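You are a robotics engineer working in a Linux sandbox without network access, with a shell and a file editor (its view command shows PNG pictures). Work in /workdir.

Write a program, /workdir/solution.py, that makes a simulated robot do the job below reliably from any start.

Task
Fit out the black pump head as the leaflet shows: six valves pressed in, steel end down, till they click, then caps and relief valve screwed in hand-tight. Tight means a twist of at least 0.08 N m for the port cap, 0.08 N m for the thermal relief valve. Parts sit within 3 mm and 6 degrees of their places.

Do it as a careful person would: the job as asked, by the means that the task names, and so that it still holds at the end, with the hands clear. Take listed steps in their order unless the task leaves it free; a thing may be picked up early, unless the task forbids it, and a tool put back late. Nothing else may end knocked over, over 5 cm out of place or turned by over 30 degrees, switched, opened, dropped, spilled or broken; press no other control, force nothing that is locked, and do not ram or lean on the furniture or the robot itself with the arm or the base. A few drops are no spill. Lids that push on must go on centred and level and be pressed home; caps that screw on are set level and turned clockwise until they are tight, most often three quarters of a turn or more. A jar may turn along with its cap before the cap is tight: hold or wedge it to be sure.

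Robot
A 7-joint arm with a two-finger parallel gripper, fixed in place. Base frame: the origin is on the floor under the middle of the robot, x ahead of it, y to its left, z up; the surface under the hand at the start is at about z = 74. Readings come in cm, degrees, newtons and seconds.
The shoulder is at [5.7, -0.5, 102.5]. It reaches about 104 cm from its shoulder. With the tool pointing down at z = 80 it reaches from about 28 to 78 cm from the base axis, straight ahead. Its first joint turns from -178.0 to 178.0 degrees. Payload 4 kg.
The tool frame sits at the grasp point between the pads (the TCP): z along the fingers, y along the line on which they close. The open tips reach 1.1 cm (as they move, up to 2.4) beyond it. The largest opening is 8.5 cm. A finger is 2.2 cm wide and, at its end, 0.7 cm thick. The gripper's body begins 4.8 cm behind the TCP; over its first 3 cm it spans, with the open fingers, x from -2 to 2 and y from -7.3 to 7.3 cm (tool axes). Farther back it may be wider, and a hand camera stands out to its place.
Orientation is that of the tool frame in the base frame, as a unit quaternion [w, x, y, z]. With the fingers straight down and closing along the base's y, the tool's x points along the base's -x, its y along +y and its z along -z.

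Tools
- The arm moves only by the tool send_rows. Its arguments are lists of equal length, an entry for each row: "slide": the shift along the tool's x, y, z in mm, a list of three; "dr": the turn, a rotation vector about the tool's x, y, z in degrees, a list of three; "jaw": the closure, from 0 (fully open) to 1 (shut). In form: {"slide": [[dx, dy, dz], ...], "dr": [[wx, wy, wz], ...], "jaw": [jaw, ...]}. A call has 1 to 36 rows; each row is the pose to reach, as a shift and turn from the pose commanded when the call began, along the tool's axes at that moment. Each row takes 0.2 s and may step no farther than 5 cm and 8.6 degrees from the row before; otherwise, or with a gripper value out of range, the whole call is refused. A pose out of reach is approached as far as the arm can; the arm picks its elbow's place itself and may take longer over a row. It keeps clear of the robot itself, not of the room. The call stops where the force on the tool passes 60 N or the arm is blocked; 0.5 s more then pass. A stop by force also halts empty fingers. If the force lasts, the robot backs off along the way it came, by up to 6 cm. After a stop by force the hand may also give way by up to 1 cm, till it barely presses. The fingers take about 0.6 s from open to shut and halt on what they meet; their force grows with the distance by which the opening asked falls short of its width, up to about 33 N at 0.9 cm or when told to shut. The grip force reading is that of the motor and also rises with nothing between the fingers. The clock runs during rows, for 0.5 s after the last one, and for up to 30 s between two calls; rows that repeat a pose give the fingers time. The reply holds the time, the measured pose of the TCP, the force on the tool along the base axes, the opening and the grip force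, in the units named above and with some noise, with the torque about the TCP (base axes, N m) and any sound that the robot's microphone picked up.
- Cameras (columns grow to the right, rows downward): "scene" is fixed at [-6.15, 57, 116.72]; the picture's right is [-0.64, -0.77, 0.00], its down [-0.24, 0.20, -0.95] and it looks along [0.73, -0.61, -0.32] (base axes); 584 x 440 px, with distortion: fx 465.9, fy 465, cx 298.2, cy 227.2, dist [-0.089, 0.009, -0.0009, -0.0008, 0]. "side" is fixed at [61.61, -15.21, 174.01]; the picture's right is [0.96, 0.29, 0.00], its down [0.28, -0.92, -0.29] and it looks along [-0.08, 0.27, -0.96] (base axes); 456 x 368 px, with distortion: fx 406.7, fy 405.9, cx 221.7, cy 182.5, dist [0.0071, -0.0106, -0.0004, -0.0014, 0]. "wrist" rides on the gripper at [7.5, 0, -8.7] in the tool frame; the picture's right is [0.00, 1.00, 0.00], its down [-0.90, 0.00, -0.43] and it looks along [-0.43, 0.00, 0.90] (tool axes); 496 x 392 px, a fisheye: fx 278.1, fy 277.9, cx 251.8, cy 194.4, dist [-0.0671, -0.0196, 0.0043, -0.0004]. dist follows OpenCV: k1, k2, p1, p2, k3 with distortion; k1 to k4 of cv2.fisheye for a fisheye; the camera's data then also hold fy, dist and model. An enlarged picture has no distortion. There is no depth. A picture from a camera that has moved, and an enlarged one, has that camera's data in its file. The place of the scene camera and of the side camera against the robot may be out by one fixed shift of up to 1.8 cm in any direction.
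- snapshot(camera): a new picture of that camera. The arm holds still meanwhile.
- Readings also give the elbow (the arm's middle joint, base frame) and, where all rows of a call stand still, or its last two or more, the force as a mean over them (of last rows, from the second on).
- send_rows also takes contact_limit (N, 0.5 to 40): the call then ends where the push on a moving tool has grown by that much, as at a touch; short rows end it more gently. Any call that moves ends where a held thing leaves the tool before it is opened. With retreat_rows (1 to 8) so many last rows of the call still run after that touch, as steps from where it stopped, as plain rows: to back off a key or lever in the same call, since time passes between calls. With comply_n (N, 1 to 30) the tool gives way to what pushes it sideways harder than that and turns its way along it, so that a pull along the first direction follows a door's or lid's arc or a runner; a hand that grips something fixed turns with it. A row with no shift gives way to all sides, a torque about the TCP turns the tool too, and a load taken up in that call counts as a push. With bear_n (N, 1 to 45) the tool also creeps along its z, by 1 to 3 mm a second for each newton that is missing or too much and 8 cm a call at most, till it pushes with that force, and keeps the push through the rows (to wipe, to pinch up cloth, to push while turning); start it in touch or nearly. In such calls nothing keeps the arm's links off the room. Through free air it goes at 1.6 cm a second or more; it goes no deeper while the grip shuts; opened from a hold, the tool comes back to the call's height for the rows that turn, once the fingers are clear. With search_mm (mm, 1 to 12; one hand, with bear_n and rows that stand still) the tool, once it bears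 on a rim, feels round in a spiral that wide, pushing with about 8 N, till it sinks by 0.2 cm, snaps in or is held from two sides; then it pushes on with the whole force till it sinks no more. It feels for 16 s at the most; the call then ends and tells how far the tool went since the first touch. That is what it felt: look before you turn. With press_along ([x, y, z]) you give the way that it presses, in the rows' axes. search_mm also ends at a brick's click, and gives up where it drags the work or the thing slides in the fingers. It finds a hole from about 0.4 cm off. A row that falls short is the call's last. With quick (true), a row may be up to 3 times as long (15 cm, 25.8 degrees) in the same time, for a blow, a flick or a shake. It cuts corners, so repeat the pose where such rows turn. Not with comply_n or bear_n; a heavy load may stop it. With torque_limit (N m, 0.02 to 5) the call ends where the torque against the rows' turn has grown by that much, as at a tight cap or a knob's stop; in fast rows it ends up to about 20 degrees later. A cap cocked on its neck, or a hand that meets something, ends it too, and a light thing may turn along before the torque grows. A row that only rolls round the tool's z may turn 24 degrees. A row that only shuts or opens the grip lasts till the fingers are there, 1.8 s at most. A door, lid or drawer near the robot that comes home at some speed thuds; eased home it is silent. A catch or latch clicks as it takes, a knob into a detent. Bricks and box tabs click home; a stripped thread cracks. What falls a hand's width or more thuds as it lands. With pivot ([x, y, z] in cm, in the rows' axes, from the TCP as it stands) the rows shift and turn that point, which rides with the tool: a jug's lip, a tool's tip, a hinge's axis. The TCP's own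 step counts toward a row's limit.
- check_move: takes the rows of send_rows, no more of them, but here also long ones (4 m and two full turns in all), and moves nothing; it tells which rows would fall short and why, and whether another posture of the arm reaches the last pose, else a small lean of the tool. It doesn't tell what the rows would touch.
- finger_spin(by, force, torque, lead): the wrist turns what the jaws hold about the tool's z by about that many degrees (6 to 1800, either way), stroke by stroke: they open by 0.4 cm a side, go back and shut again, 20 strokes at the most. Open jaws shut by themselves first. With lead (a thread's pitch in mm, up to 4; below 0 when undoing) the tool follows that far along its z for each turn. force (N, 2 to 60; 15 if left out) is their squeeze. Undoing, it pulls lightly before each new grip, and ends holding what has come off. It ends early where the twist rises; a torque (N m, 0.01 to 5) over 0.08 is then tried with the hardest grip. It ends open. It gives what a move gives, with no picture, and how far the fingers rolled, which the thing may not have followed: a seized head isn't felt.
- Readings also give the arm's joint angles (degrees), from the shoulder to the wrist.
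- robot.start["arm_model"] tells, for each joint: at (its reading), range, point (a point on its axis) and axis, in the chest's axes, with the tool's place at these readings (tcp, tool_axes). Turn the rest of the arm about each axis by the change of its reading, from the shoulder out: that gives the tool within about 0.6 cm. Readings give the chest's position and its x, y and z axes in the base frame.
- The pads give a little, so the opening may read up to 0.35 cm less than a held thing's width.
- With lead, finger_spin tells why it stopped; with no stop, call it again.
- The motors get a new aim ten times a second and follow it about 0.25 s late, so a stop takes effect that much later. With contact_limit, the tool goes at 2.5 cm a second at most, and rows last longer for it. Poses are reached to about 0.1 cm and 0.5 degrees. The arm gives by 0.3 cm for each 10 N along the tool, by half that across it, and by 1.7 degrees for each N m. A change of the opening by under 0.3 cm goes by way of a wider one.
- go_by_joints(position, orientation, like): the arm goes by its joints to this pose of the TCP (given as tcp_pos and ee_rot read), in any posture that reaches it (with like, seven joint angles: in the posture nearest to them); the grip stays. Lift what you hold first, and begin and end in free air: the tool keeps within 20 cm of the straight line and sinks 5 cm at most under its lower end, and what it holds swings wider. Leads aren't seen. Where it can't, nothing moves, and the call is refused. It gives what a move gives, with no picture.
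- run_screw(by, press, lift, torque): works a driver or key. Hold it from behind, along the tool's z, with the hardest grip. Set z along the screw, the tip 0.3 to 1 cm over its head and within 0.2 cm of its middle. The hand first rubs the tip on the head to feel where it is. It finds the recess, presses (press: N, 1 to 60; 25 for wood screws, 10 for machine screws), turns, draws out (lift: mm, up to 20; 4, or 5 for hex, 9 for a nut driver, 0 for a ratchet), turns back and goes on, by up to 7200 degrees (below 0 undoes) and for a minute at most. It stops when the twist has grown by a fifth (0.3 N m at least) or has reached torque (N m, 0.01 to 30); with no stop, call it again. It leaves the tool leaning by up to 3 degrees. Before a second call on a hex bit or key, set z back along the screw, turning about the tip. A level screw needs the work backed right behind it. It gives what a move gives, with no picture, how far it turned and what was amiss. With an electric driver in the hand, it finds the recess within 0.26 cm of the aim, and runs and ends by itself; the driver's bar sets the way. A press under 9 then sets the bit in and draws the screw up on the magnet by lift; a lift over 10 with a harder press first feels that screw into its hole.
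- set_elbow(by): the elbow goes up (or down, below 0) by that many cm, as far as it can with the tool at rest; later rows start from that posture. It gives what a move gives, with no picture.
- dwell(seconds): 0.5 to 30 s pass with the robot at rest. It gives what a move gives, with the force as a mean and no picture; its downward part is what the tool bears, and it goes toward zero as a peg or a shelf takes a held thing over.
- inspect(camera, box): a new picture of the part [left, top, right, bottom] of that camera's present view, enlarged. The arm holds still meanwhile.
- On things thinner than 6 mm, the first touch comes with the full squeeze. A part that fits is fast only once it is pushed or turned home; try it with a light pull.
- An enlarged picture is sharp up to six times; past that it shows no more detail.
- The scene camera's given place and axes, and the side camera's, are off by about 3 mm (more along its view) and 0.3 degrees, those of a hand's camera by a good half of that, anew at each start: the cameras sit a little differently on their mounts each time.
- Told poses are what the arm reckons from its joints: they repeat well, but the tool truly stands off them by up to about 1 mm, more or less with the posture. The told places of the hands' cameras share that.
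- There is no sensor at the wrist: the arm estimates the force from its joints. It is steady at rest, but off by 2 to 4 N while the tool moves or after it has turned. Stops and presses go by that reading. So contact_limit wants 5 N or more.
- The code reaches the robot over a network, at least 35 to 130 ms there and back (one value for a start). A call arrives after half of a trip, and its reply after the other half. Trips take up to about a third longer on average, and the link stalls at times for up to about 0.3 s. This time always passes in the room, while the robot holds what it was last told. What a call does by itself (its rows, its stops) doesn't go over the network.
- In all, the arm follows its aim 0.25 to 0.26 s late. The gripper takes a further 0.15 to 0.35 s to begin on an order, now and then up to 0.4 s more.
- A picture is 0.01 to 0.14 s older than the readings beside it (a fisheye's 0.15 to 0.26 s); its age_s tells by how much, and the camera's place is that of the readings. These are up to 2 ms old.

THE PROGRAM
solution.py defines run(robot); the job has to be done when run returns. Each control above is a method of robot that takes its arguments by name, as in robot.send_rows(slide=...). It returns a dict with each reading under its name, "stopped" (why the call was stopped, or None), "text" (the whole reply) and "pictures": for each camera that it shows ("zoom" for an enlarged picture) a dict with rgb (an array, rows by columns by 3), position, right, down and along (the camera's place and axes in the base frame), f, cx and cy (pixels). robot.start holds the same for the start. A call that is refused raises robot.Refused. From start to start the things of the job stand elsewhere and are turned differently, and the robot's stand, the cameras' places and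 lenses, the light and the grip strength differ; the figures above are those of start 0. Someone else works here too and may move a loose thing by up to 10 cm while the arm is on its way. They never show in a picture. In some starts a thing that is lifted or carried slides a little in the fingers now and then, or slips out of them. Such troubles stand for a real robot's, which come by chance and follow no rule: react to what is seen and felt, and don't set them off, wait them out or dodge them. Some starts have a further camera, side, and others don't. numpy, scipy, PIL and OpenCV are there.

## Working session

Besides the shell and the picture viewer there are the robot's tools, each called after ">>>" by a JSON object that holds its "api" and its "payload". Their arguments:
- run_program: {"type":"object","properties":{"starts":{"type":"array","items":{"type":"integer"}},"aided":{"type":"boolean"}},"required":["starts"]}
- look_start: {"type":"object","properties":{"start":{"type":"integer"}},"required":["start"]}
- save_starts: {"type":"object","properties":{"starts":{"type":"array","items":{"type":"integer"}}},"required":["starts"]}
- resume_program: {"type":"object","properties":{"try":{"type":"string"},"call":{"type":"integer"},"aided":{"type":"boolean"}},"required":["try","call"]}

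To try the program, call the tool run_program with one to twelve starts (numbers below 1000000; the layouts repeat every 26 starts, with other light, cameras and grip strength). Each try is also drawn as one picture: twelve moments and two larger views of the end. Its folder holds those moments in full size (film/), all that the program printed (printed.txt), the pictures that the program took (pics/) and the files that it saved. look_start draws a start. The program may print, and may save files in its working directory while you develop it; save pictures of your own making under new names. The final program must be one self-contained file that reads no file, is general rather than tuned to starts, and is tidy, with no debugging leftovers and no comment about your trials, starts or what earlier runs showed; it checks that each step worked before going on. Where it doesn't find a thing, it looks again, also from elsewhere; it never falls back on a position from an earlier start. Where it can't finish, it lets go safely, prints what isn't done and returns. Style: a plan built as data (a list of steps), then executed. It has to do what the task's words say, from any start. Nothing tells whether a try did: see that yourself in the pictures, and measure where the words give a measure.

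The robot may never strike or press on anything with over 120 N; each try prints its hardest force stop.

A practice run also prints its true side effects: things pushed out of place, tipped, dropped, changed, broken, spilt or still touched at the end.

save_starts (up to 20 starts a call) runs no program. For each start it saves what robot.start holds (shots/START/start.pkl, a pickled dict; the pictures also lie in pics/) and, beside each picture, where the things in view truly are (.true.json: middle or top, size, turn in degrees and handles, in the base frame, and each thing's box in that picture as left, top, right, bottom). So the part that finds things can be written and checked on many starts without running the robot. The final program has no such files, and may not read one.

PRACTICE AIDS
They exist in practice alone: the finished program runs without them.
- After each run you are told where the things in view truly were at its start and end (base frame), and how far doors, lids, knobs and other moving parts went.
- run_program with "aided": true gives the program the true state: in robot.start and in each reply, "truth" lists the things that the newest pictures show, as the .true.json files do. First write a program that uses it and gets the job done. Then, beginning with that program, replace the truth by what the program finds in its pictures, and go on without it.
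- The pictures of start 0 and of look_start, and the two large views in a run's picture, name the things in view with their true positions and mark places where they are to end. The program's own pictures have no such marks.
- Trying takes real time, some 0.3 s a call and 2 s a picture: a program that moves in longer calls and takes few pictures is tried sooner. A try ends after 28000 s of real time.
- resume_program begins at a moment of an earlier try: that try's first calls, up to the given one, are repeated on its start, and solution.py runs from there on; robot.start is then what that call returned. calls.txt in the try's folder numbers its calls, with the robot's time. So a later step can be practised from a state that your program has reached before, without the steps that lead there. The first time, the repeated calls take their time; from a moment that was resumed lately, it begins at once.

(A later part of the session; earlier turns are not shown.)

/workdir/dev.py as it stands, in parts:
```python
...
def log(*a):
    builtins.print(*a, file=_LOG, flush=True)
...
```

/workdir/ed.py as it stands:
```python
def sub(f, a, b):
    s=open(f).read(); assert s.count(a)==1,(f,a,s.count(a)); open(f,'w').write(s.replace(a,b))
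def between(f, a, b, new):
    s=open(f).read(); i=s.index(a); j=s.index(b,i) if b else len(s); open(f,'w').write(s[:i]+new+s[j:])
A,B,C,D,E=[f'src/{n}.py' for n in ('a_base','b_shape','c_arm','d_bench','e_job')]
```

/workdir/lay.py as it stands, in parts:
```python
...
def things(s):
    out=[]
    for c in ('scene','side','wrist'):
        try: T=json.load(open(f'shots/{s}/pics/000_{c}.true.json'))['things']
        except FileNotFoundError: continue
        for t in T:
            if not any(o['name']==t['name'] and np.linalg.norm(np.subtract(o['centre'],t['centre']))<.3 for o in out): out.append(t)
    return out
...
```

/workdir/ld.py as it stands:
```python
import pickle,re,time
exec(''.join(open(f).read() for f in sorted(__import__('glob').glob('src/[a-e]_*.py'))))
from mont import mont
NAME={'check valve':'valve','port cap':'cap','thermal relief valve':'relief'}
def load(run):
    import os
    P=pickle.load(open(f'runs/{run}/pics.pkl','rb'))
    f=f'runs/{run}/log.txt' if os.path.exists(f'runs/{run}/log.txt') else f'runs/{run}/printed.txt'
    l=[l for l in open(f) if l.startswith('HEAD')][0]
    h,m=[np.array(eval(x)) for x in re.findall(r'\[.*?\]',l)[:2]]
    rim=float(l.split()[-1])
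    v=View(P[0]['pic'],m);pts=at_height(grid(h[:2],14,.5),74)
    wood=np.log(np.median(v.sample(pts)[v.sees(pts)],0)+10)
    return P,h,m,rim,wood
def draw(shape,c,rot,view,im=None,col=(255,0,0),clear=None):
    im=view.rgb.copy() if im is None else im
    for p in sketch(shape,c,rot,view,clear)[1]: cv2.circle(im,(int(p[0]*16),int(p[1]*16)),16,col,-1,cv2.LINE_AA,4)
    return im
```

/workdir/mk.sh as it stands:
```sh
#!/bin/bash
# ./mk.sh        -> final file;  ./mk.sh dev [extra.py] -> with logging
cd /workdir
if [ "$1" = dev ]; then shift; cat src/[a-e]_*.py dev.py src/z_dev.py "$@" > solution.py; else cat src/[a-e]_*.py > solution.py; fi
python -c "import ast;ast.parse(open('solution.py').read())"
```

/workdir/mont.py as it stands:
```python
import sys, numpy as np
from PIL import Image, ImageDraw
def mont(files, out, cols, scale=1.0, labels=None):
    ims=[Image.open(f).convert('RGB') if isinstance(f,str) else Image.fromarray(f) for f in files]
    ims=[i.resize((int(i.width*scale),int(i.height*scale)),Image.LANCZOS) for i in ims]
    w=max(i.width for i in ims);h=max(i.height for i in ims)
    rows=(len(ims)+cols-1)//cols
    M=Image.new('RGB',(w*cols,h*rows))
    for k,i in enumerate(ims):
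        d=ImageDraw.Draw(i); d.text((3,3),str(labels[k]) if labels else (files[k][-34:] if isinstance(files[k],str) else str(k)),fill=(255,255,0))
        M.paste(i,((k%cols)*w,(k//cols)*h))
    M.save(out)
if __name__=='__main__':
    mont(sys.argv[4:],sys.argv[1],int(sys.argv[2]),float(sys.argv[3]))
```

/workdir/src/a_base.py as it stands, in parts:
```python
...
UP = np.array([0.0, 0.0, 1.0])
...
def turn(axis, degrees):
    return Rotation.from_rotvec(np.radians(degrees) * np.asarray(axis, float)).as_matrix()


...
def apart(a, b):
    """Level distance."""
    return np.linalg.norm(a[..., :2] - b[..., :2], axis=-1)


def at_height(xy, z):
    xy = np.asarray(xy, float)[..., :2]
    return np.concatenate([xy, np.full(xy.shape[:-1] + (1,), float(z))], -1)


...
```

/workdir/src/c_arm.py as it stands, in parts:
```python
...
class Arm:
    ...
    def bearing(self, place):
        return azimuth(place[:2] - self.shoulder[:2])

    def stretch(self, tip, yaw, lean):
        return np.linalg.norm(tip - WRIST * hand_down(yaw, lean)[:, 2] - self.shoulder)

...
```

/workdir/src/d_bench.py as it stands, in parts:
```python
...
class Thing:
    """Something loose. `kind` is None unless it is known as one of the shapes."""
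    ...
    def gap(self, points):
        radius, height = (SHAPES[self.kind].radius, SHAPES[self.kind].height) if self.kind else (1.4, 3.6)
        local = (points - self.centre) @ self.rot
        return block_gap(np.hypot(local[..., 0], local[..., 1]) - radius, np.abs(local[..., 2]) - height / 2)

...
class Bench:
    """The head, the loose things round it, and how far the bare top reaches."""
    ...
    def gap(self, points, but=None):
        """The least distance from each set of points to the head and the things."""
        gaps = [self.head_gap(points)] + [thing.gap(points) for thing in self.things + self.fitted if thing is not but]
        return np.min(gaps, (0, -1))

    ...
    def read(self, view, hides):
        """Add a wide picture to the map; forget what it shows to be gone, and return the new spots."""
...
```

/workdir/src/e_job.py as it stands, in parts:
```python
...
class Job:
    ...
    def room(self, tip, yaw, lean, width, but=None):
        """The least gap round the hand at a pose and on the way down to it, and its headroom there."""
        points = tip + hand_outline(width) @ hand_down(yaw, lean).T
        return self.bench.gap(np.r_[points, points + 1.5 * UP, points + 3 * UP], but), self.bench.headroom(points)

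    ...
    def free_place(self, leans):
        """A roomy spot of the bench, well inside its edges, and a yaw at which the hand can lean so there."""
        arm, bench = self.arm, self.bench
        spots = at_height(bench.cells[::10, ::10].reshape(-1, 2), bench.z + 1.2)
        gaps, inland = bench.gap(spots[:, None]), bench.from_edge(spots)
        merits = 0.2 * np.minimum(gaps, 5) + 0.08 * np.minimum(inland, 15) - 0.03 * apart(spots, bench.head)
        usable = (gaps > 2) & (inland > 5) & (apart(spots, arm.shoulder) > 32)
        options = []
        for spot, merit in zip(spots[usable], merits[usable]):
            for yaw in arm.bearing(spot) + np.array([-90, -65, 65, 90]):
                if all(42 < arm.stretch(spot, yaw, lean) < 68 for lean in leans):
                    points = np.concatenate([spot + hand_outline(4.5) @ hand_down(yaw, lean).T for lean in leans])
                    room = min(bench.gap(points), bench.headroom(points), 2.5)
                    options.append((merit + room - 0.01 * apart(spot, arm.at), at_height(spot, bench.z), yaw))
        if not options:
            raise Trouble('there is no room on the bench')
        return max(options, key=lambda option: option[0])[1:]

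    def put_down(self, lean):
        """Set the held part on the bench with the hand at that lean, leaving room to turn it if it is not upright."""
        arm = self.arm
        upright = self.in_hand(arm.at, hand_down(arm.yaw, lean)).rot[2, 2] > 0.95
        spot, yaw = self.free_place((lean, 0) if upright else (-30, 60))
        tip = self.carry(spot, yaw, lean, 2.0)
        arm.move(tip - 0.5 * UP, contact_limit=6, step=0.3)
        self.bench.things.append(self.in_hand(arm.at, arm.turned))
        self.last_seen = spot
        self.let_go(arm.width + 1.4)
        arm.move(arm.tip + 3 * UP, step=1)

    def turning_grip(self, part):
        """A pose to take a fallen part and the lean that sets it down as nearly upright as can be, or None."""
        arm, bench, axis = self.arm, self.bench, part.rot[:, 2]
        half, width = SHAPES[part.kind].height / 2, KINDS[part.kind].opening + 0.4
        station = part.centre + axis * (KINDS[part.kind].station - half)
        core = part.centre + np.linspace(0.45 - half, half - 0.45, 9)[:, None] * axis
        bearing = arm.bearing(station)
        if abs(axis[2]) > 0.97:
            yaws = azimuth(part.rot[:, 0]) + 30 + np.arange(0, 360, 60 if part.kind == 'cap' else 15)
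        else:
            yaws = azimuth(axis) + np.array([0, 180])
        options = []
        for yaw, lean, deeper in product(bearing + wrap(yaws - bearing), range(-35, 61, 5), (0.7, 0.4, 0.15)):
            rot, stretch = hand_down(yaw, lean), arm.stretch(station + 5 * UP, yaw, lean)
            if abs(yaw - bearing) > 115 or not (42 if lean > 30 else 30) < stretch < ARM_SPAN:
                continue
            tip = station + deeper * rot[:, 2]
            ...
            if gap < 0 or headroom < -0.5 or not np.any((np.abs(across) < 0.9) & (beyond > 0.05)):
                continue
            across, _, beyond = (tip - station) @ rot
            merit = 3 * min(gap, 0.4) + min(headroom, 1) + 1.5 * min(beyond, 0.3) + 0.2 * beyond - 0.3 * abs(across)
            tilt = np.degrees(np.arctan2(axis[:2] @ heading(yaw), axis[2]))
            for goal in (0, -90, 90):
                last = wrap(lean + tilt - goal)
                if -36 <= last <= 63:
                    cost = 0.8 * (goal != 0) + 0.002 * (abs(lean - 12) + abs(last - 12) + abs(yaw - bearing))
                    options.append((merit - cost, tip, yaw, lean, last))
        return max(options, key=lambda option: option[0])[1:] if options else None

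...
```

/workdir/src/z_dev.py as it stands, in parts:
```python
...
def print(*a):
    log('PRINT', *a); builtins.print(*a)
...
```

>>> {"api": "run_program", "payload": {"starts": [64,65,66,67], "aided": true}}

```text
start 64: the program ran to its end; ended at 1645 s after 967 calls; force stops 0; side effects: none; picture: runs/018_start64/film.png
truly, at the start (base frame, cm): check valve middle [45.1, -30.0, 75.2], turned 45.0 degrees; check valve middle [34.6, -12.5, 75.2], turned -76.0 degrees; check valve middle [38.6, -15.1, 75.2], turned 57.0 degrees; check valve middle [45.7, -38.7, 75.2], turned -80.0 degrees; check valve middle [70.6, -26.7, 75.2], turned 55.0 degrees; check valve middle [44.5, -22.3, 75.2], turned 95.0 degrees; port cap middle [40.6, -36.7, 75.1], turned 147.0 degrees; port cap middle [52.0, -41.3, 75.1], turned 156.0 degrees; port cap middle [39.1, -21.0, 75.1], turned -155.0 degrees; port cap middle [68.7, -38.3, 75.1], turned -140.0 degrees; port cap middle [69.4, -32.2, 75.1], turned 32.0 degrees; port cap middle [38.9, -44.9, 75.1], turned 137.0 degrees; thermal relief valve middle [59.4, -10.6, 76.1], turned -165.0 degrees
truly, at the end (base frame, cm): check valve middle [45.8, -49.9, 75.2], turned -161.0 degrees; check valve middle [34.6, -12.5, 75.2], turned -76.0 degrees; check valve middle [38.6, -15.1, 75.2], turned 57.0 degrees; check valve middle [40.2, -16.5, 74.9], turned 169.0 degrees; check valve middle [59.8, -37.9, 75.2], turned -23.0 degrees; check valve middle [36.4, -29.2, 75.2], turned -17.0 degrees; port cap middle [40.6, -36.7, 75.1], turned 147.0 degrees; port cap middle [49.8, -37.9, 75.1], turned -136.0 degrees; port cap middle [33.8, -33.9, 75.1], turned -116.0 degrees; port cap middle [68.7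, -38.3, 75.1], turned -140.0 degrees; port cap middle [69.4, -32.2, 75.1], turned 32.0 degrees; port cap middle [38.7, -45.0, 75.1], turned 133.0 degrees; thermal relief valve middle [41.9, -27.8, 76.1], turned -70.0 degrees; oil seal middle [52.5, -52.1, 74.4], turned 95.0 degrees; ceramic plunger middle [59.2, -51.7, 75.5], turned 95.0 degrees; oil seal middle [52.5, -57.9, 74.4], turned 138.0 degrees
truly, parts that move: light switch rocker turns from -7 (shut) to 7 (open) degrees: 7 at the start, 7 to 7 on the way, 7 at the end; door lever turns from 0 (shut) to 40 (open) degrees: -0 at the start, -0 to -0 on the way, -0 at the end
thermal relief valve at port 7: the part slipped out of the fingers; trying again

start 65: the program ran to its end; ended at 1714 s after 1057 calls; force stops 0; side effects: none; picture: runs/018_start65/film.png
truly, at the start (base frame, cm): check valve middle [44.0, 15.8, 75.2], turned 10.0 degrees; check valve middle [67.9, 37.4, 75.2], turned -110.0 degrees; check valve middle [72.5, 26.3, 75.2], turned 116.0 degrees; check valve middle [37.0, 19.4, 75.2], turned -105.0 degrees; check valve middle [50.7, 15.9, 75.2], turned -170.0 degrees; check valve middle [51.7, 42.5, 75.2], turned 97.0 degrees; port cap middle [75.9, 31.4, 75.1], turned 80.0 degrees; port cap middle [53.0, 4.2, 75.1], turned -138.0 degrees; port cap middle [49.3, 36.2, 75.1], turned 34.0 degrees; port cap middle [55.9, 12.6, 75.1], turned 134.0 degrees; port cap middle [67.4, 6.2, 75.1], turned -156.0 degrees; port cap middle [71.5, 12.2, 75.1], turned 83.0 degrees; thermal relief valve middle [76.5, 18.6, 76.1], turned -69.0 degrees; oil seal middle [77.5, 3.8, 74.4], turned 140.0 degrees; oil seal middle [81.6, -0.3, 74.4], turned -177.0 degrees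; ceramic plunger middle [82.0, 8.8, 75.5], turned 140.0 degrees
truly, at the end (base frame, cm): check valve middle [46.6, 18.4, 75.2], turned 166.0 degrees; check valve middle [73.2, 39.9, 75.4], turned -80.0 degrees; check valve middle [66.6, -1.5, 75.2], turned 165.0 degrees; check valve middle [37.0, 19.4, 75.2], turned -105.0 degrees; check valve middle [60.6, 2.5, 75.2], turned -133.0 degrees; check valve middle [51.7, 42.5, 75.2], turned 97.0 degrees; port cap middle [75.9, 31.4, 75.1], turned 80.0 degrees; port cap middle [53.0, 4.2, 75.1], turned -138.0 degrees; port cap middle [48.6, 8.4, 75.1], turned 66.0 degrees; port cap middle [65.9, 41.8, 75.1], turned 180.0 degrees; port cap middle [67.4, 6.2, 75.1], turned -156.0 degrees; port cap middle [66.6, 12.5, 75.1], turned -48.0 degrees; thermal relief valve middle [54.6, 12.4, 76.1], turned 80.0 degrees; oil seal middle [77.5, 3.8, 74.4], turned 140.0 degrees; ceramic plunger middle [82.0, 8.8, 75.5], turned 140.0 degrees; oil seal middle [81.6, -0.3, 74.4], turned -177.0 degrees

start 66: the program ran to its end; ended at 1622 s after 1030 calls; force stops 0; side effects: none; picture: runs/018_start66/film.png
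truly, at the start (base frame, cm): check valve middle [69.1, -5.2, 75.2], turned 18.0 degrees; check valve middle [46.1, -17.6, 75.2], turned -56.0 degrees; check valve middle [57.0, -36.7, 75.2], turned -107.0 degrees; check valve middle [62.8, -4.3, 75.2], turned 85.0 degrees; check valve middle [70.2, 1.5, 75.2], turned -50.0 degrees; check valve middle [72.2, -10.6, 75.2], turned 95.0 degrees; port cap middle [40.7, -41.9, 75.1], turned -172.0 degrees; port cap middle [62.0, -36.0, 75.1], turned -4.0 degrees; port cap middle [67.8, -33.3, 75.1], turned -92.0 degrees; port cap middle [73.6, -15.9, 75.1], turned -63.0 degrees; port cap middle [48.8, -31.3, 75.1], turned -150.0 degrees; port cap middle [75.0, -23.5, 75.1], turned 166.0 degrees; thermal relief valve middle [40.6, -20.2, 76.1], turned 28.0 degrees
truly, at the end (base frame, cm): check valve middle [46.8, -19.1, 75.2], turned 62.0 degrees; check valve middle [40.9, -26.9, 75.2], turned -43.0 degrees; check valve middle [57.0, -36.7, 75.2], turned -107.0 degrees; check valve middle [51.0, -49.0, 75.2], turned 53.0 degrees; check valve middle [70.2, 1.5, 75.2], turned -50.0 degrees; check valve middle [72.3, -22.7, 74.9], turned 10.0 degrees; port cap middle [40.7, -41.9, 75.1], turned -172.0 degrees; port cap middle [62.0, -36.5, 75.1], turned 11.0 degrees; port cap middle [51.0, -32.9, 75.1], turned 143.0 degrees; port cap middle [46.8, -7.2, 75.1], turned -4.0 degrees; port cap middle [43.1, -25.7, 75.1], turned -125.0 degrees; port cap middle [60.2, -34.8, 75.4], turned -139.0 degrees; thermal relief valve middle [43.0, -32.9, 75.1], turned 147.0 degrees; oil seal middle [57.5, -47.1, 74.4], turned 95.0 degrees; oil seal middle [57.5, -52.9, 74.4], turned 138.0 degrees; ceramic plunger middle [64.2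, -46.7, 75.5], turned 95.0 degrees
FAILED relief 2 the thermal relief valve could not be fitted

start 67: the program ran to its end; ended at 1866 s after 1065 calls; force stops 0; side effects: none; picture: runs/018_start67/film.png
truly, at the start (base frame, cm): check valve middle [70.8, -23.6, 75.2], turned -68.0 degrees; check valve middle [72.2, -1.1, 75.2], turned -73.0 degrees; check valve middle [52.6, -36.3, 75.2], turned -93.0 degrees; check valve middle [66.2, 3.1, 75.2], turned -179.0 degrees; check valve middle [44.3, -13.1, 75.2], turned -88.0 degrees; check valve middle [42.2, -19.1, 75.2], turned 160.0 degrees; port cap middle [58.9, -5.1, 75.1], turned 19.0 degrees; port cap middle [65.6, -9.8, 75.1], turned 128.0 degrees; port cap middle [55.5, 1.1, 75.1], turned -28.0 degrees; port cap middle [58.2, -39.2, 75.1], turned -64.0 degrees; port cap middle [37.9, -43.5, 75.1], turned -89.0 degrees; port cap middle [35.3, -23.1, 75.1], turned -91.0 degrees; thermal relief valve middle [57.8, -32.4, 76.1], turned 100.0 degrees
truly, at the end (base frame, cm): check valve middle [37.9, -30.9, 75.2], turned -122.0 degrees; check valve middle [72.2, -1.1, 75.2], turned -73.0 degrees; check valve middle [50.0, -38.8, 75.2], turned -119.0 degrees; check valve middle [66.2, 3.1, 75.2], turned -179.0 degrees; check valve middle [45.9, -52.8, 75.2], turned 25.0 degrees; check valve middle [49.8, -32.9, 75.2], turned 159.0 degrees; port cap middle [35.8, -34.9, 75.1], turned 126.0 degrees; port cap middle [39.8, -50.8, 75.1], turned 154.0 degrees; port cap middle [55.5, 1.1, 75.1], turned -28.0 degrees; port cap middle [58.2, -39.2, 75.1], turned -64.0 degrees; port cap middle [37.9, -43.5, 75.1], turned -89.0 degrees; port cap middle [41.9, -22.8, 75.1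], turned 62.0 degrees; thermal relief valve middle [61.9, -32.8, 76.1], turned -154.0 degrees; ceramic plunger middle [59.2, -46.7, 75.5], turned 95.0 degrees; plunger nut middle [65.2, -47.1, 74.6], turned 95.0 degrees; oil seal middle [52.5, -47.1, 74.4], turned 95.0 degrees
truly, parts that move: light switch rocker turns from -7 (shut) to 7 (open) degrees: 7 at the start, 7 to 7 on the way, 7 at the end
valve at port 1: the part slipped out of the fingers; trying again
valve at port 1: the part slipped out of the fingers; trying again
port cap at port 1: the part slipped out of the fingers; trying again
port cap at port 1: the fingers met something on the way down; trying again
```

```bash
cd /workdir; for s in 64 65 66 67; do echo == $s drags $(grep -c "> drag" runs/018_start$s/log.txt) drops $(grep -c "^DROP" runs/018_start$s/log.txt) rec $(grep -c RECOVERED runs/018_start$s/log.txt); grep -E "^DROP|> drag|RECOVERED" runs/018_start$s/log.txt | cut -c1-4 | tr -d '\n' | sed 's/DROP/ D/g; s/> dr/d/g; s/RECO/+/g'; echo; done; n=$(grep -n "DROP relief" runs/018_start66/log.txt | tail -1 | cut -d: -f1); tail -n +$n runs/018_start66/log.txt | grep -E "DROP|> drag|turning|free_place|< put_down|! |> turn_over" | cut -c1-170 | head -40
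```

```text
== 64 drags 11 drops 10 rec 10
 D D+ D+ddddd D+ D++ D D+ D+d+ Dddddd D++
== 65 drags 6 drops 10 rec 10
 D D+dd D+ D+ D+d+ D D+ D+ddd+ D D++
== 66 drags 10 drops 10 rec 9
 D D+ D+d D+ D+dddddddd+ D D+ D++ D D+d
== 67 drags 11 drops 10 rec 10
 Ddd D+ddddd D+ D+d D++ Dd D+d D+d+ D D++
DROP relief [9.1 3.7] [ 62.6 -28.2  78. ]
! fit _Dropped()
> turn_over (<relief [62.08, -31.8, 75.16] tilt 95 az -73 x 109>)
> drag (<relief [62.08, -31.8, 75.16] tilt 95 az -73 x 109>)
> turn_over (<relief [63.24, -31.6, 75.14] tilt 95 az -82 x 106>)
< turning_grip ([63.44, -33.01, 74.9],-81.93,30,34.73) 
< free_place ([42.96, -33.1, 74.07],48.15) 
< put_down None T:thermal rel [42.9, -33.0, 75.1] tilt 95 yaw 147.0
> turn_over (<relief [42.99, -33.1, 75.07] tilt 95 az 47 x -140>)
< turning_grip ([43.95, -32.07, 74.32],47.29,5,10.29) 
< free_place ([42.96, -33.1, 74.07],48.15) 
< put_down None T:thermal rel [42.9, -33.0, 75.1] tilt 95 yaw 147.0
> turn_over (<relief [43.05, -33.18, 75.13] tilt 95 az 47 x -139>)
< turning_grip ([44.01, -32.15, 74.32],46.84,5,10.09) 
< free_place ([42.96, -33.1, 74.07],48.15) 
< put_down None T:thermal rel [42.9, -33.0, 75.1] tilt 95 yaw 147.0
> turn_over (<relief [43.06, -33.18, 75.1] tilt 95 az 47 x -140>)
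< turning_grip ([44.01, -32.15, 74.32],47.45,5,10.31) 
< free_place ([42.96, -33.1, 74.07],48.15) 
< put_down None T:thermal rel [43.0, -33.0, 75.1] tilt 95 yaw 147.0
> turn_over (<relief [43.09, -33.21, 75.15] tilt 95 az 48 x -138>)
< turning_grip ([44.04, -32.18, 74.33],47.51,5,10.32) 
< free_place ([42.96, -33.1, 74.07],48.15) 
< put_down None T:thermal rel [43.0, -33.0, 75.1] tilt 95 yaw 147.0
> turn_over (<relief [43.16, -33.19, 75.12] tilt 95 az 48 x -139>)
< turning_grip ([44.1, -32.15, 74.32],47.65,5,10.25) 
< free_place ([42.96, -33.1, 74.07],48.15) 
< put_down None T:thermal rel [42.9, -33.1, 75.1] tilt 95 yaw 147.0
> turn_over (<relief [43.06, -33.22, 75.15] tilt 95 az 48 x -141>)
< turning_grip ([44.01, -32.19, 74.34],47.53,5,10.11) 
< free_place ([42.96, -33.1, 74.07],48.15) 
< put_down None T:thermal rel [42.9, -33.0, 75.1] tilt 95 yaw 147.0
> turn_over (<relief [43.07, -33.21, 75.16] tilt 95 az 47 x -142>)
< turning_grip ([44.02, -32.17, 74.34],47.33,5,10.32) 
< free_place ([42.96, -33.1, 74.07],48.15) 
< put_down None T:thermal rel [43.1, -33.0, 75.1] tilt 95 yaw 147.0
> turn_over (<relief [43.29, -33.16, 75.13] tilt 95 az 47 x -141>)
< turning_grip ([44.24, -32.12, 74.32],47.43,5,10.19) 
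< free_place ([42.96, -33.1, 74.07],48.15) 
< put_down None T:thermal rel [42.9, -33.0, 75.1] tilt 95 yaw 147.0
```

```bash
cd /workdir && cat > t28.py <<'EOF'
exec(open('ld.py').read())
class R: start=pickle.load(open('shots/14/start.pkl','rb'))
run='018_start66'
P,h,m,rim,_=load(run); mp=pickle.load(open(f'runs/{run}/maps.pkl','rb'))[-1]
j=Job(R); b=j.bench=Bench(h,rim); b.inland=mp[1].astype(float)
l=[l for l in open(f'runs/{run}/log.txt') if l.startswith('< survey')][-1]
for k,x,y in re.findall(r'(\w+)\[([-\d.]+), ([-\d.]+)\]',l):
    k=None if k=='None' else k
    if k!='relief': b.things.append(Thing(np.array([float(x),float(y),75.2]),kind=k))
p=Thing(np.array([43.05,-33.18,75.13]),turn(UP,47)@turn([0,1,0],95),'relief')
print([(t.kind,t.centre[:2].tolist()) for t in b.things if apart(t.centre,p.centre)<12], h, j.arm.shoulder)
print(j.turning_grip(p))
st=p.centre+p.rot[:,2]*1.35
for yaw,lean in ((47,-35),(47,5),(-133,60)):
    print(yaw,lean,j.arm.bearing(st),j.arm.stretch(st+5*UP,yaw,lean),j.room(at_height(st,74.9),yaw,lean,3.2))
print(b.gap(p.centre[None]))
EOF
python t28.py
```

```text
[('valve', [40.9, -27.1]), ('cap', [40.8, -42.1]), ('cap', [43.3, -25.7]), ('cap', [50.9, -33.1])] [ 58.96163616 -19.10292747 269.75299615] [5.9900e+00 1.0000e-02 1.0247e+02]
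(array([ 44.0088023 , -32.15181041,  74.31587601]), np.float64(46.99999999999999), 5, np.float64(10.0))
47 -35 -40.29949689209787 54.38004791667353 (np.float64(-0.24236496545963515), np.float64(12.002553657726674))
47 5 -40.29949689209787 50.88370240479207 (np.float64(1.9878397078344718), np.float64(11.459303382757378))
-133 60 -40.29949689209787 58.993508807184824 (np.float64(-0.848155145412008), np.float64(11.843987148959636))
5.498945650259426
```

```bash
cd /workdir && cat > e1.py <<'EOF'
exec(open('ed.py').read())
sub(E, "spots = at_height(bench.cells[::10, ::10].reshape(-1, 2), bench.z + 1.2)", "spots = at_height(bench.cells[::10, ::10].reshape(-1, 2), bench.z + 0.7)")
sub(E, "usable = (gaps > 2) & (inland > 5) & (apart(spots, arm.shoulder) > 32)", "usable = (gaps > 2) & (inland > 5) & (apart(spots, arm.shoulder) > 32) & (apart(spots, arm.at) > 3)")
sub(E, "(lean, 0) if upright else (-30, 60)", "(lean, 0) if upright else (-36, 60)")
sub(E, """        bearing = arm.bearing(station)
        if abs(axis[2])""", """        bearing = arm.bearing(station)
        detour = 1.6 if bench.gap(part.centre[None]) > 4 else 0.8
        if abs(axis[2])""")
sub(E, "cost = 0.8 * (goal != 0) +", "cost = detour * (goal != 0) +")
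EOF
python e1.py && cat >> t28.py <<'EOF'
j.arm.at=p.centre
spot,yaw=j.free_place((-36,60)); print(spot,yaw)
for az in (yaw,yaw+180):
    print(j.turning_grip(Thing(spot+1.05*UP,turn(UP,az)@turn([0,1,0],95),'relief')))
EOF
python t28.py | tail -3; awk 'length>120{print FILENAME": "FNR": "length}' src/[a-e]*.py; ./mk.sh dev
```

```text
[ 40.96163616 -13.10292747  74.0700047 ] 69.44601755619615
(array([ 41.29283994, -12.21962067,  74.85093878]), np.float64(69.44601755619617), -35, np.float64(60.0))
(array([ 40.63043239, -13.98623427,  74.85093878]), np.float64(-110.55398244380383), -35, np.float64(60.0))
src/d_bench.py: 107: 123
src/d_bench.py: 146: 126
src/e_job.py: 93: 121
```

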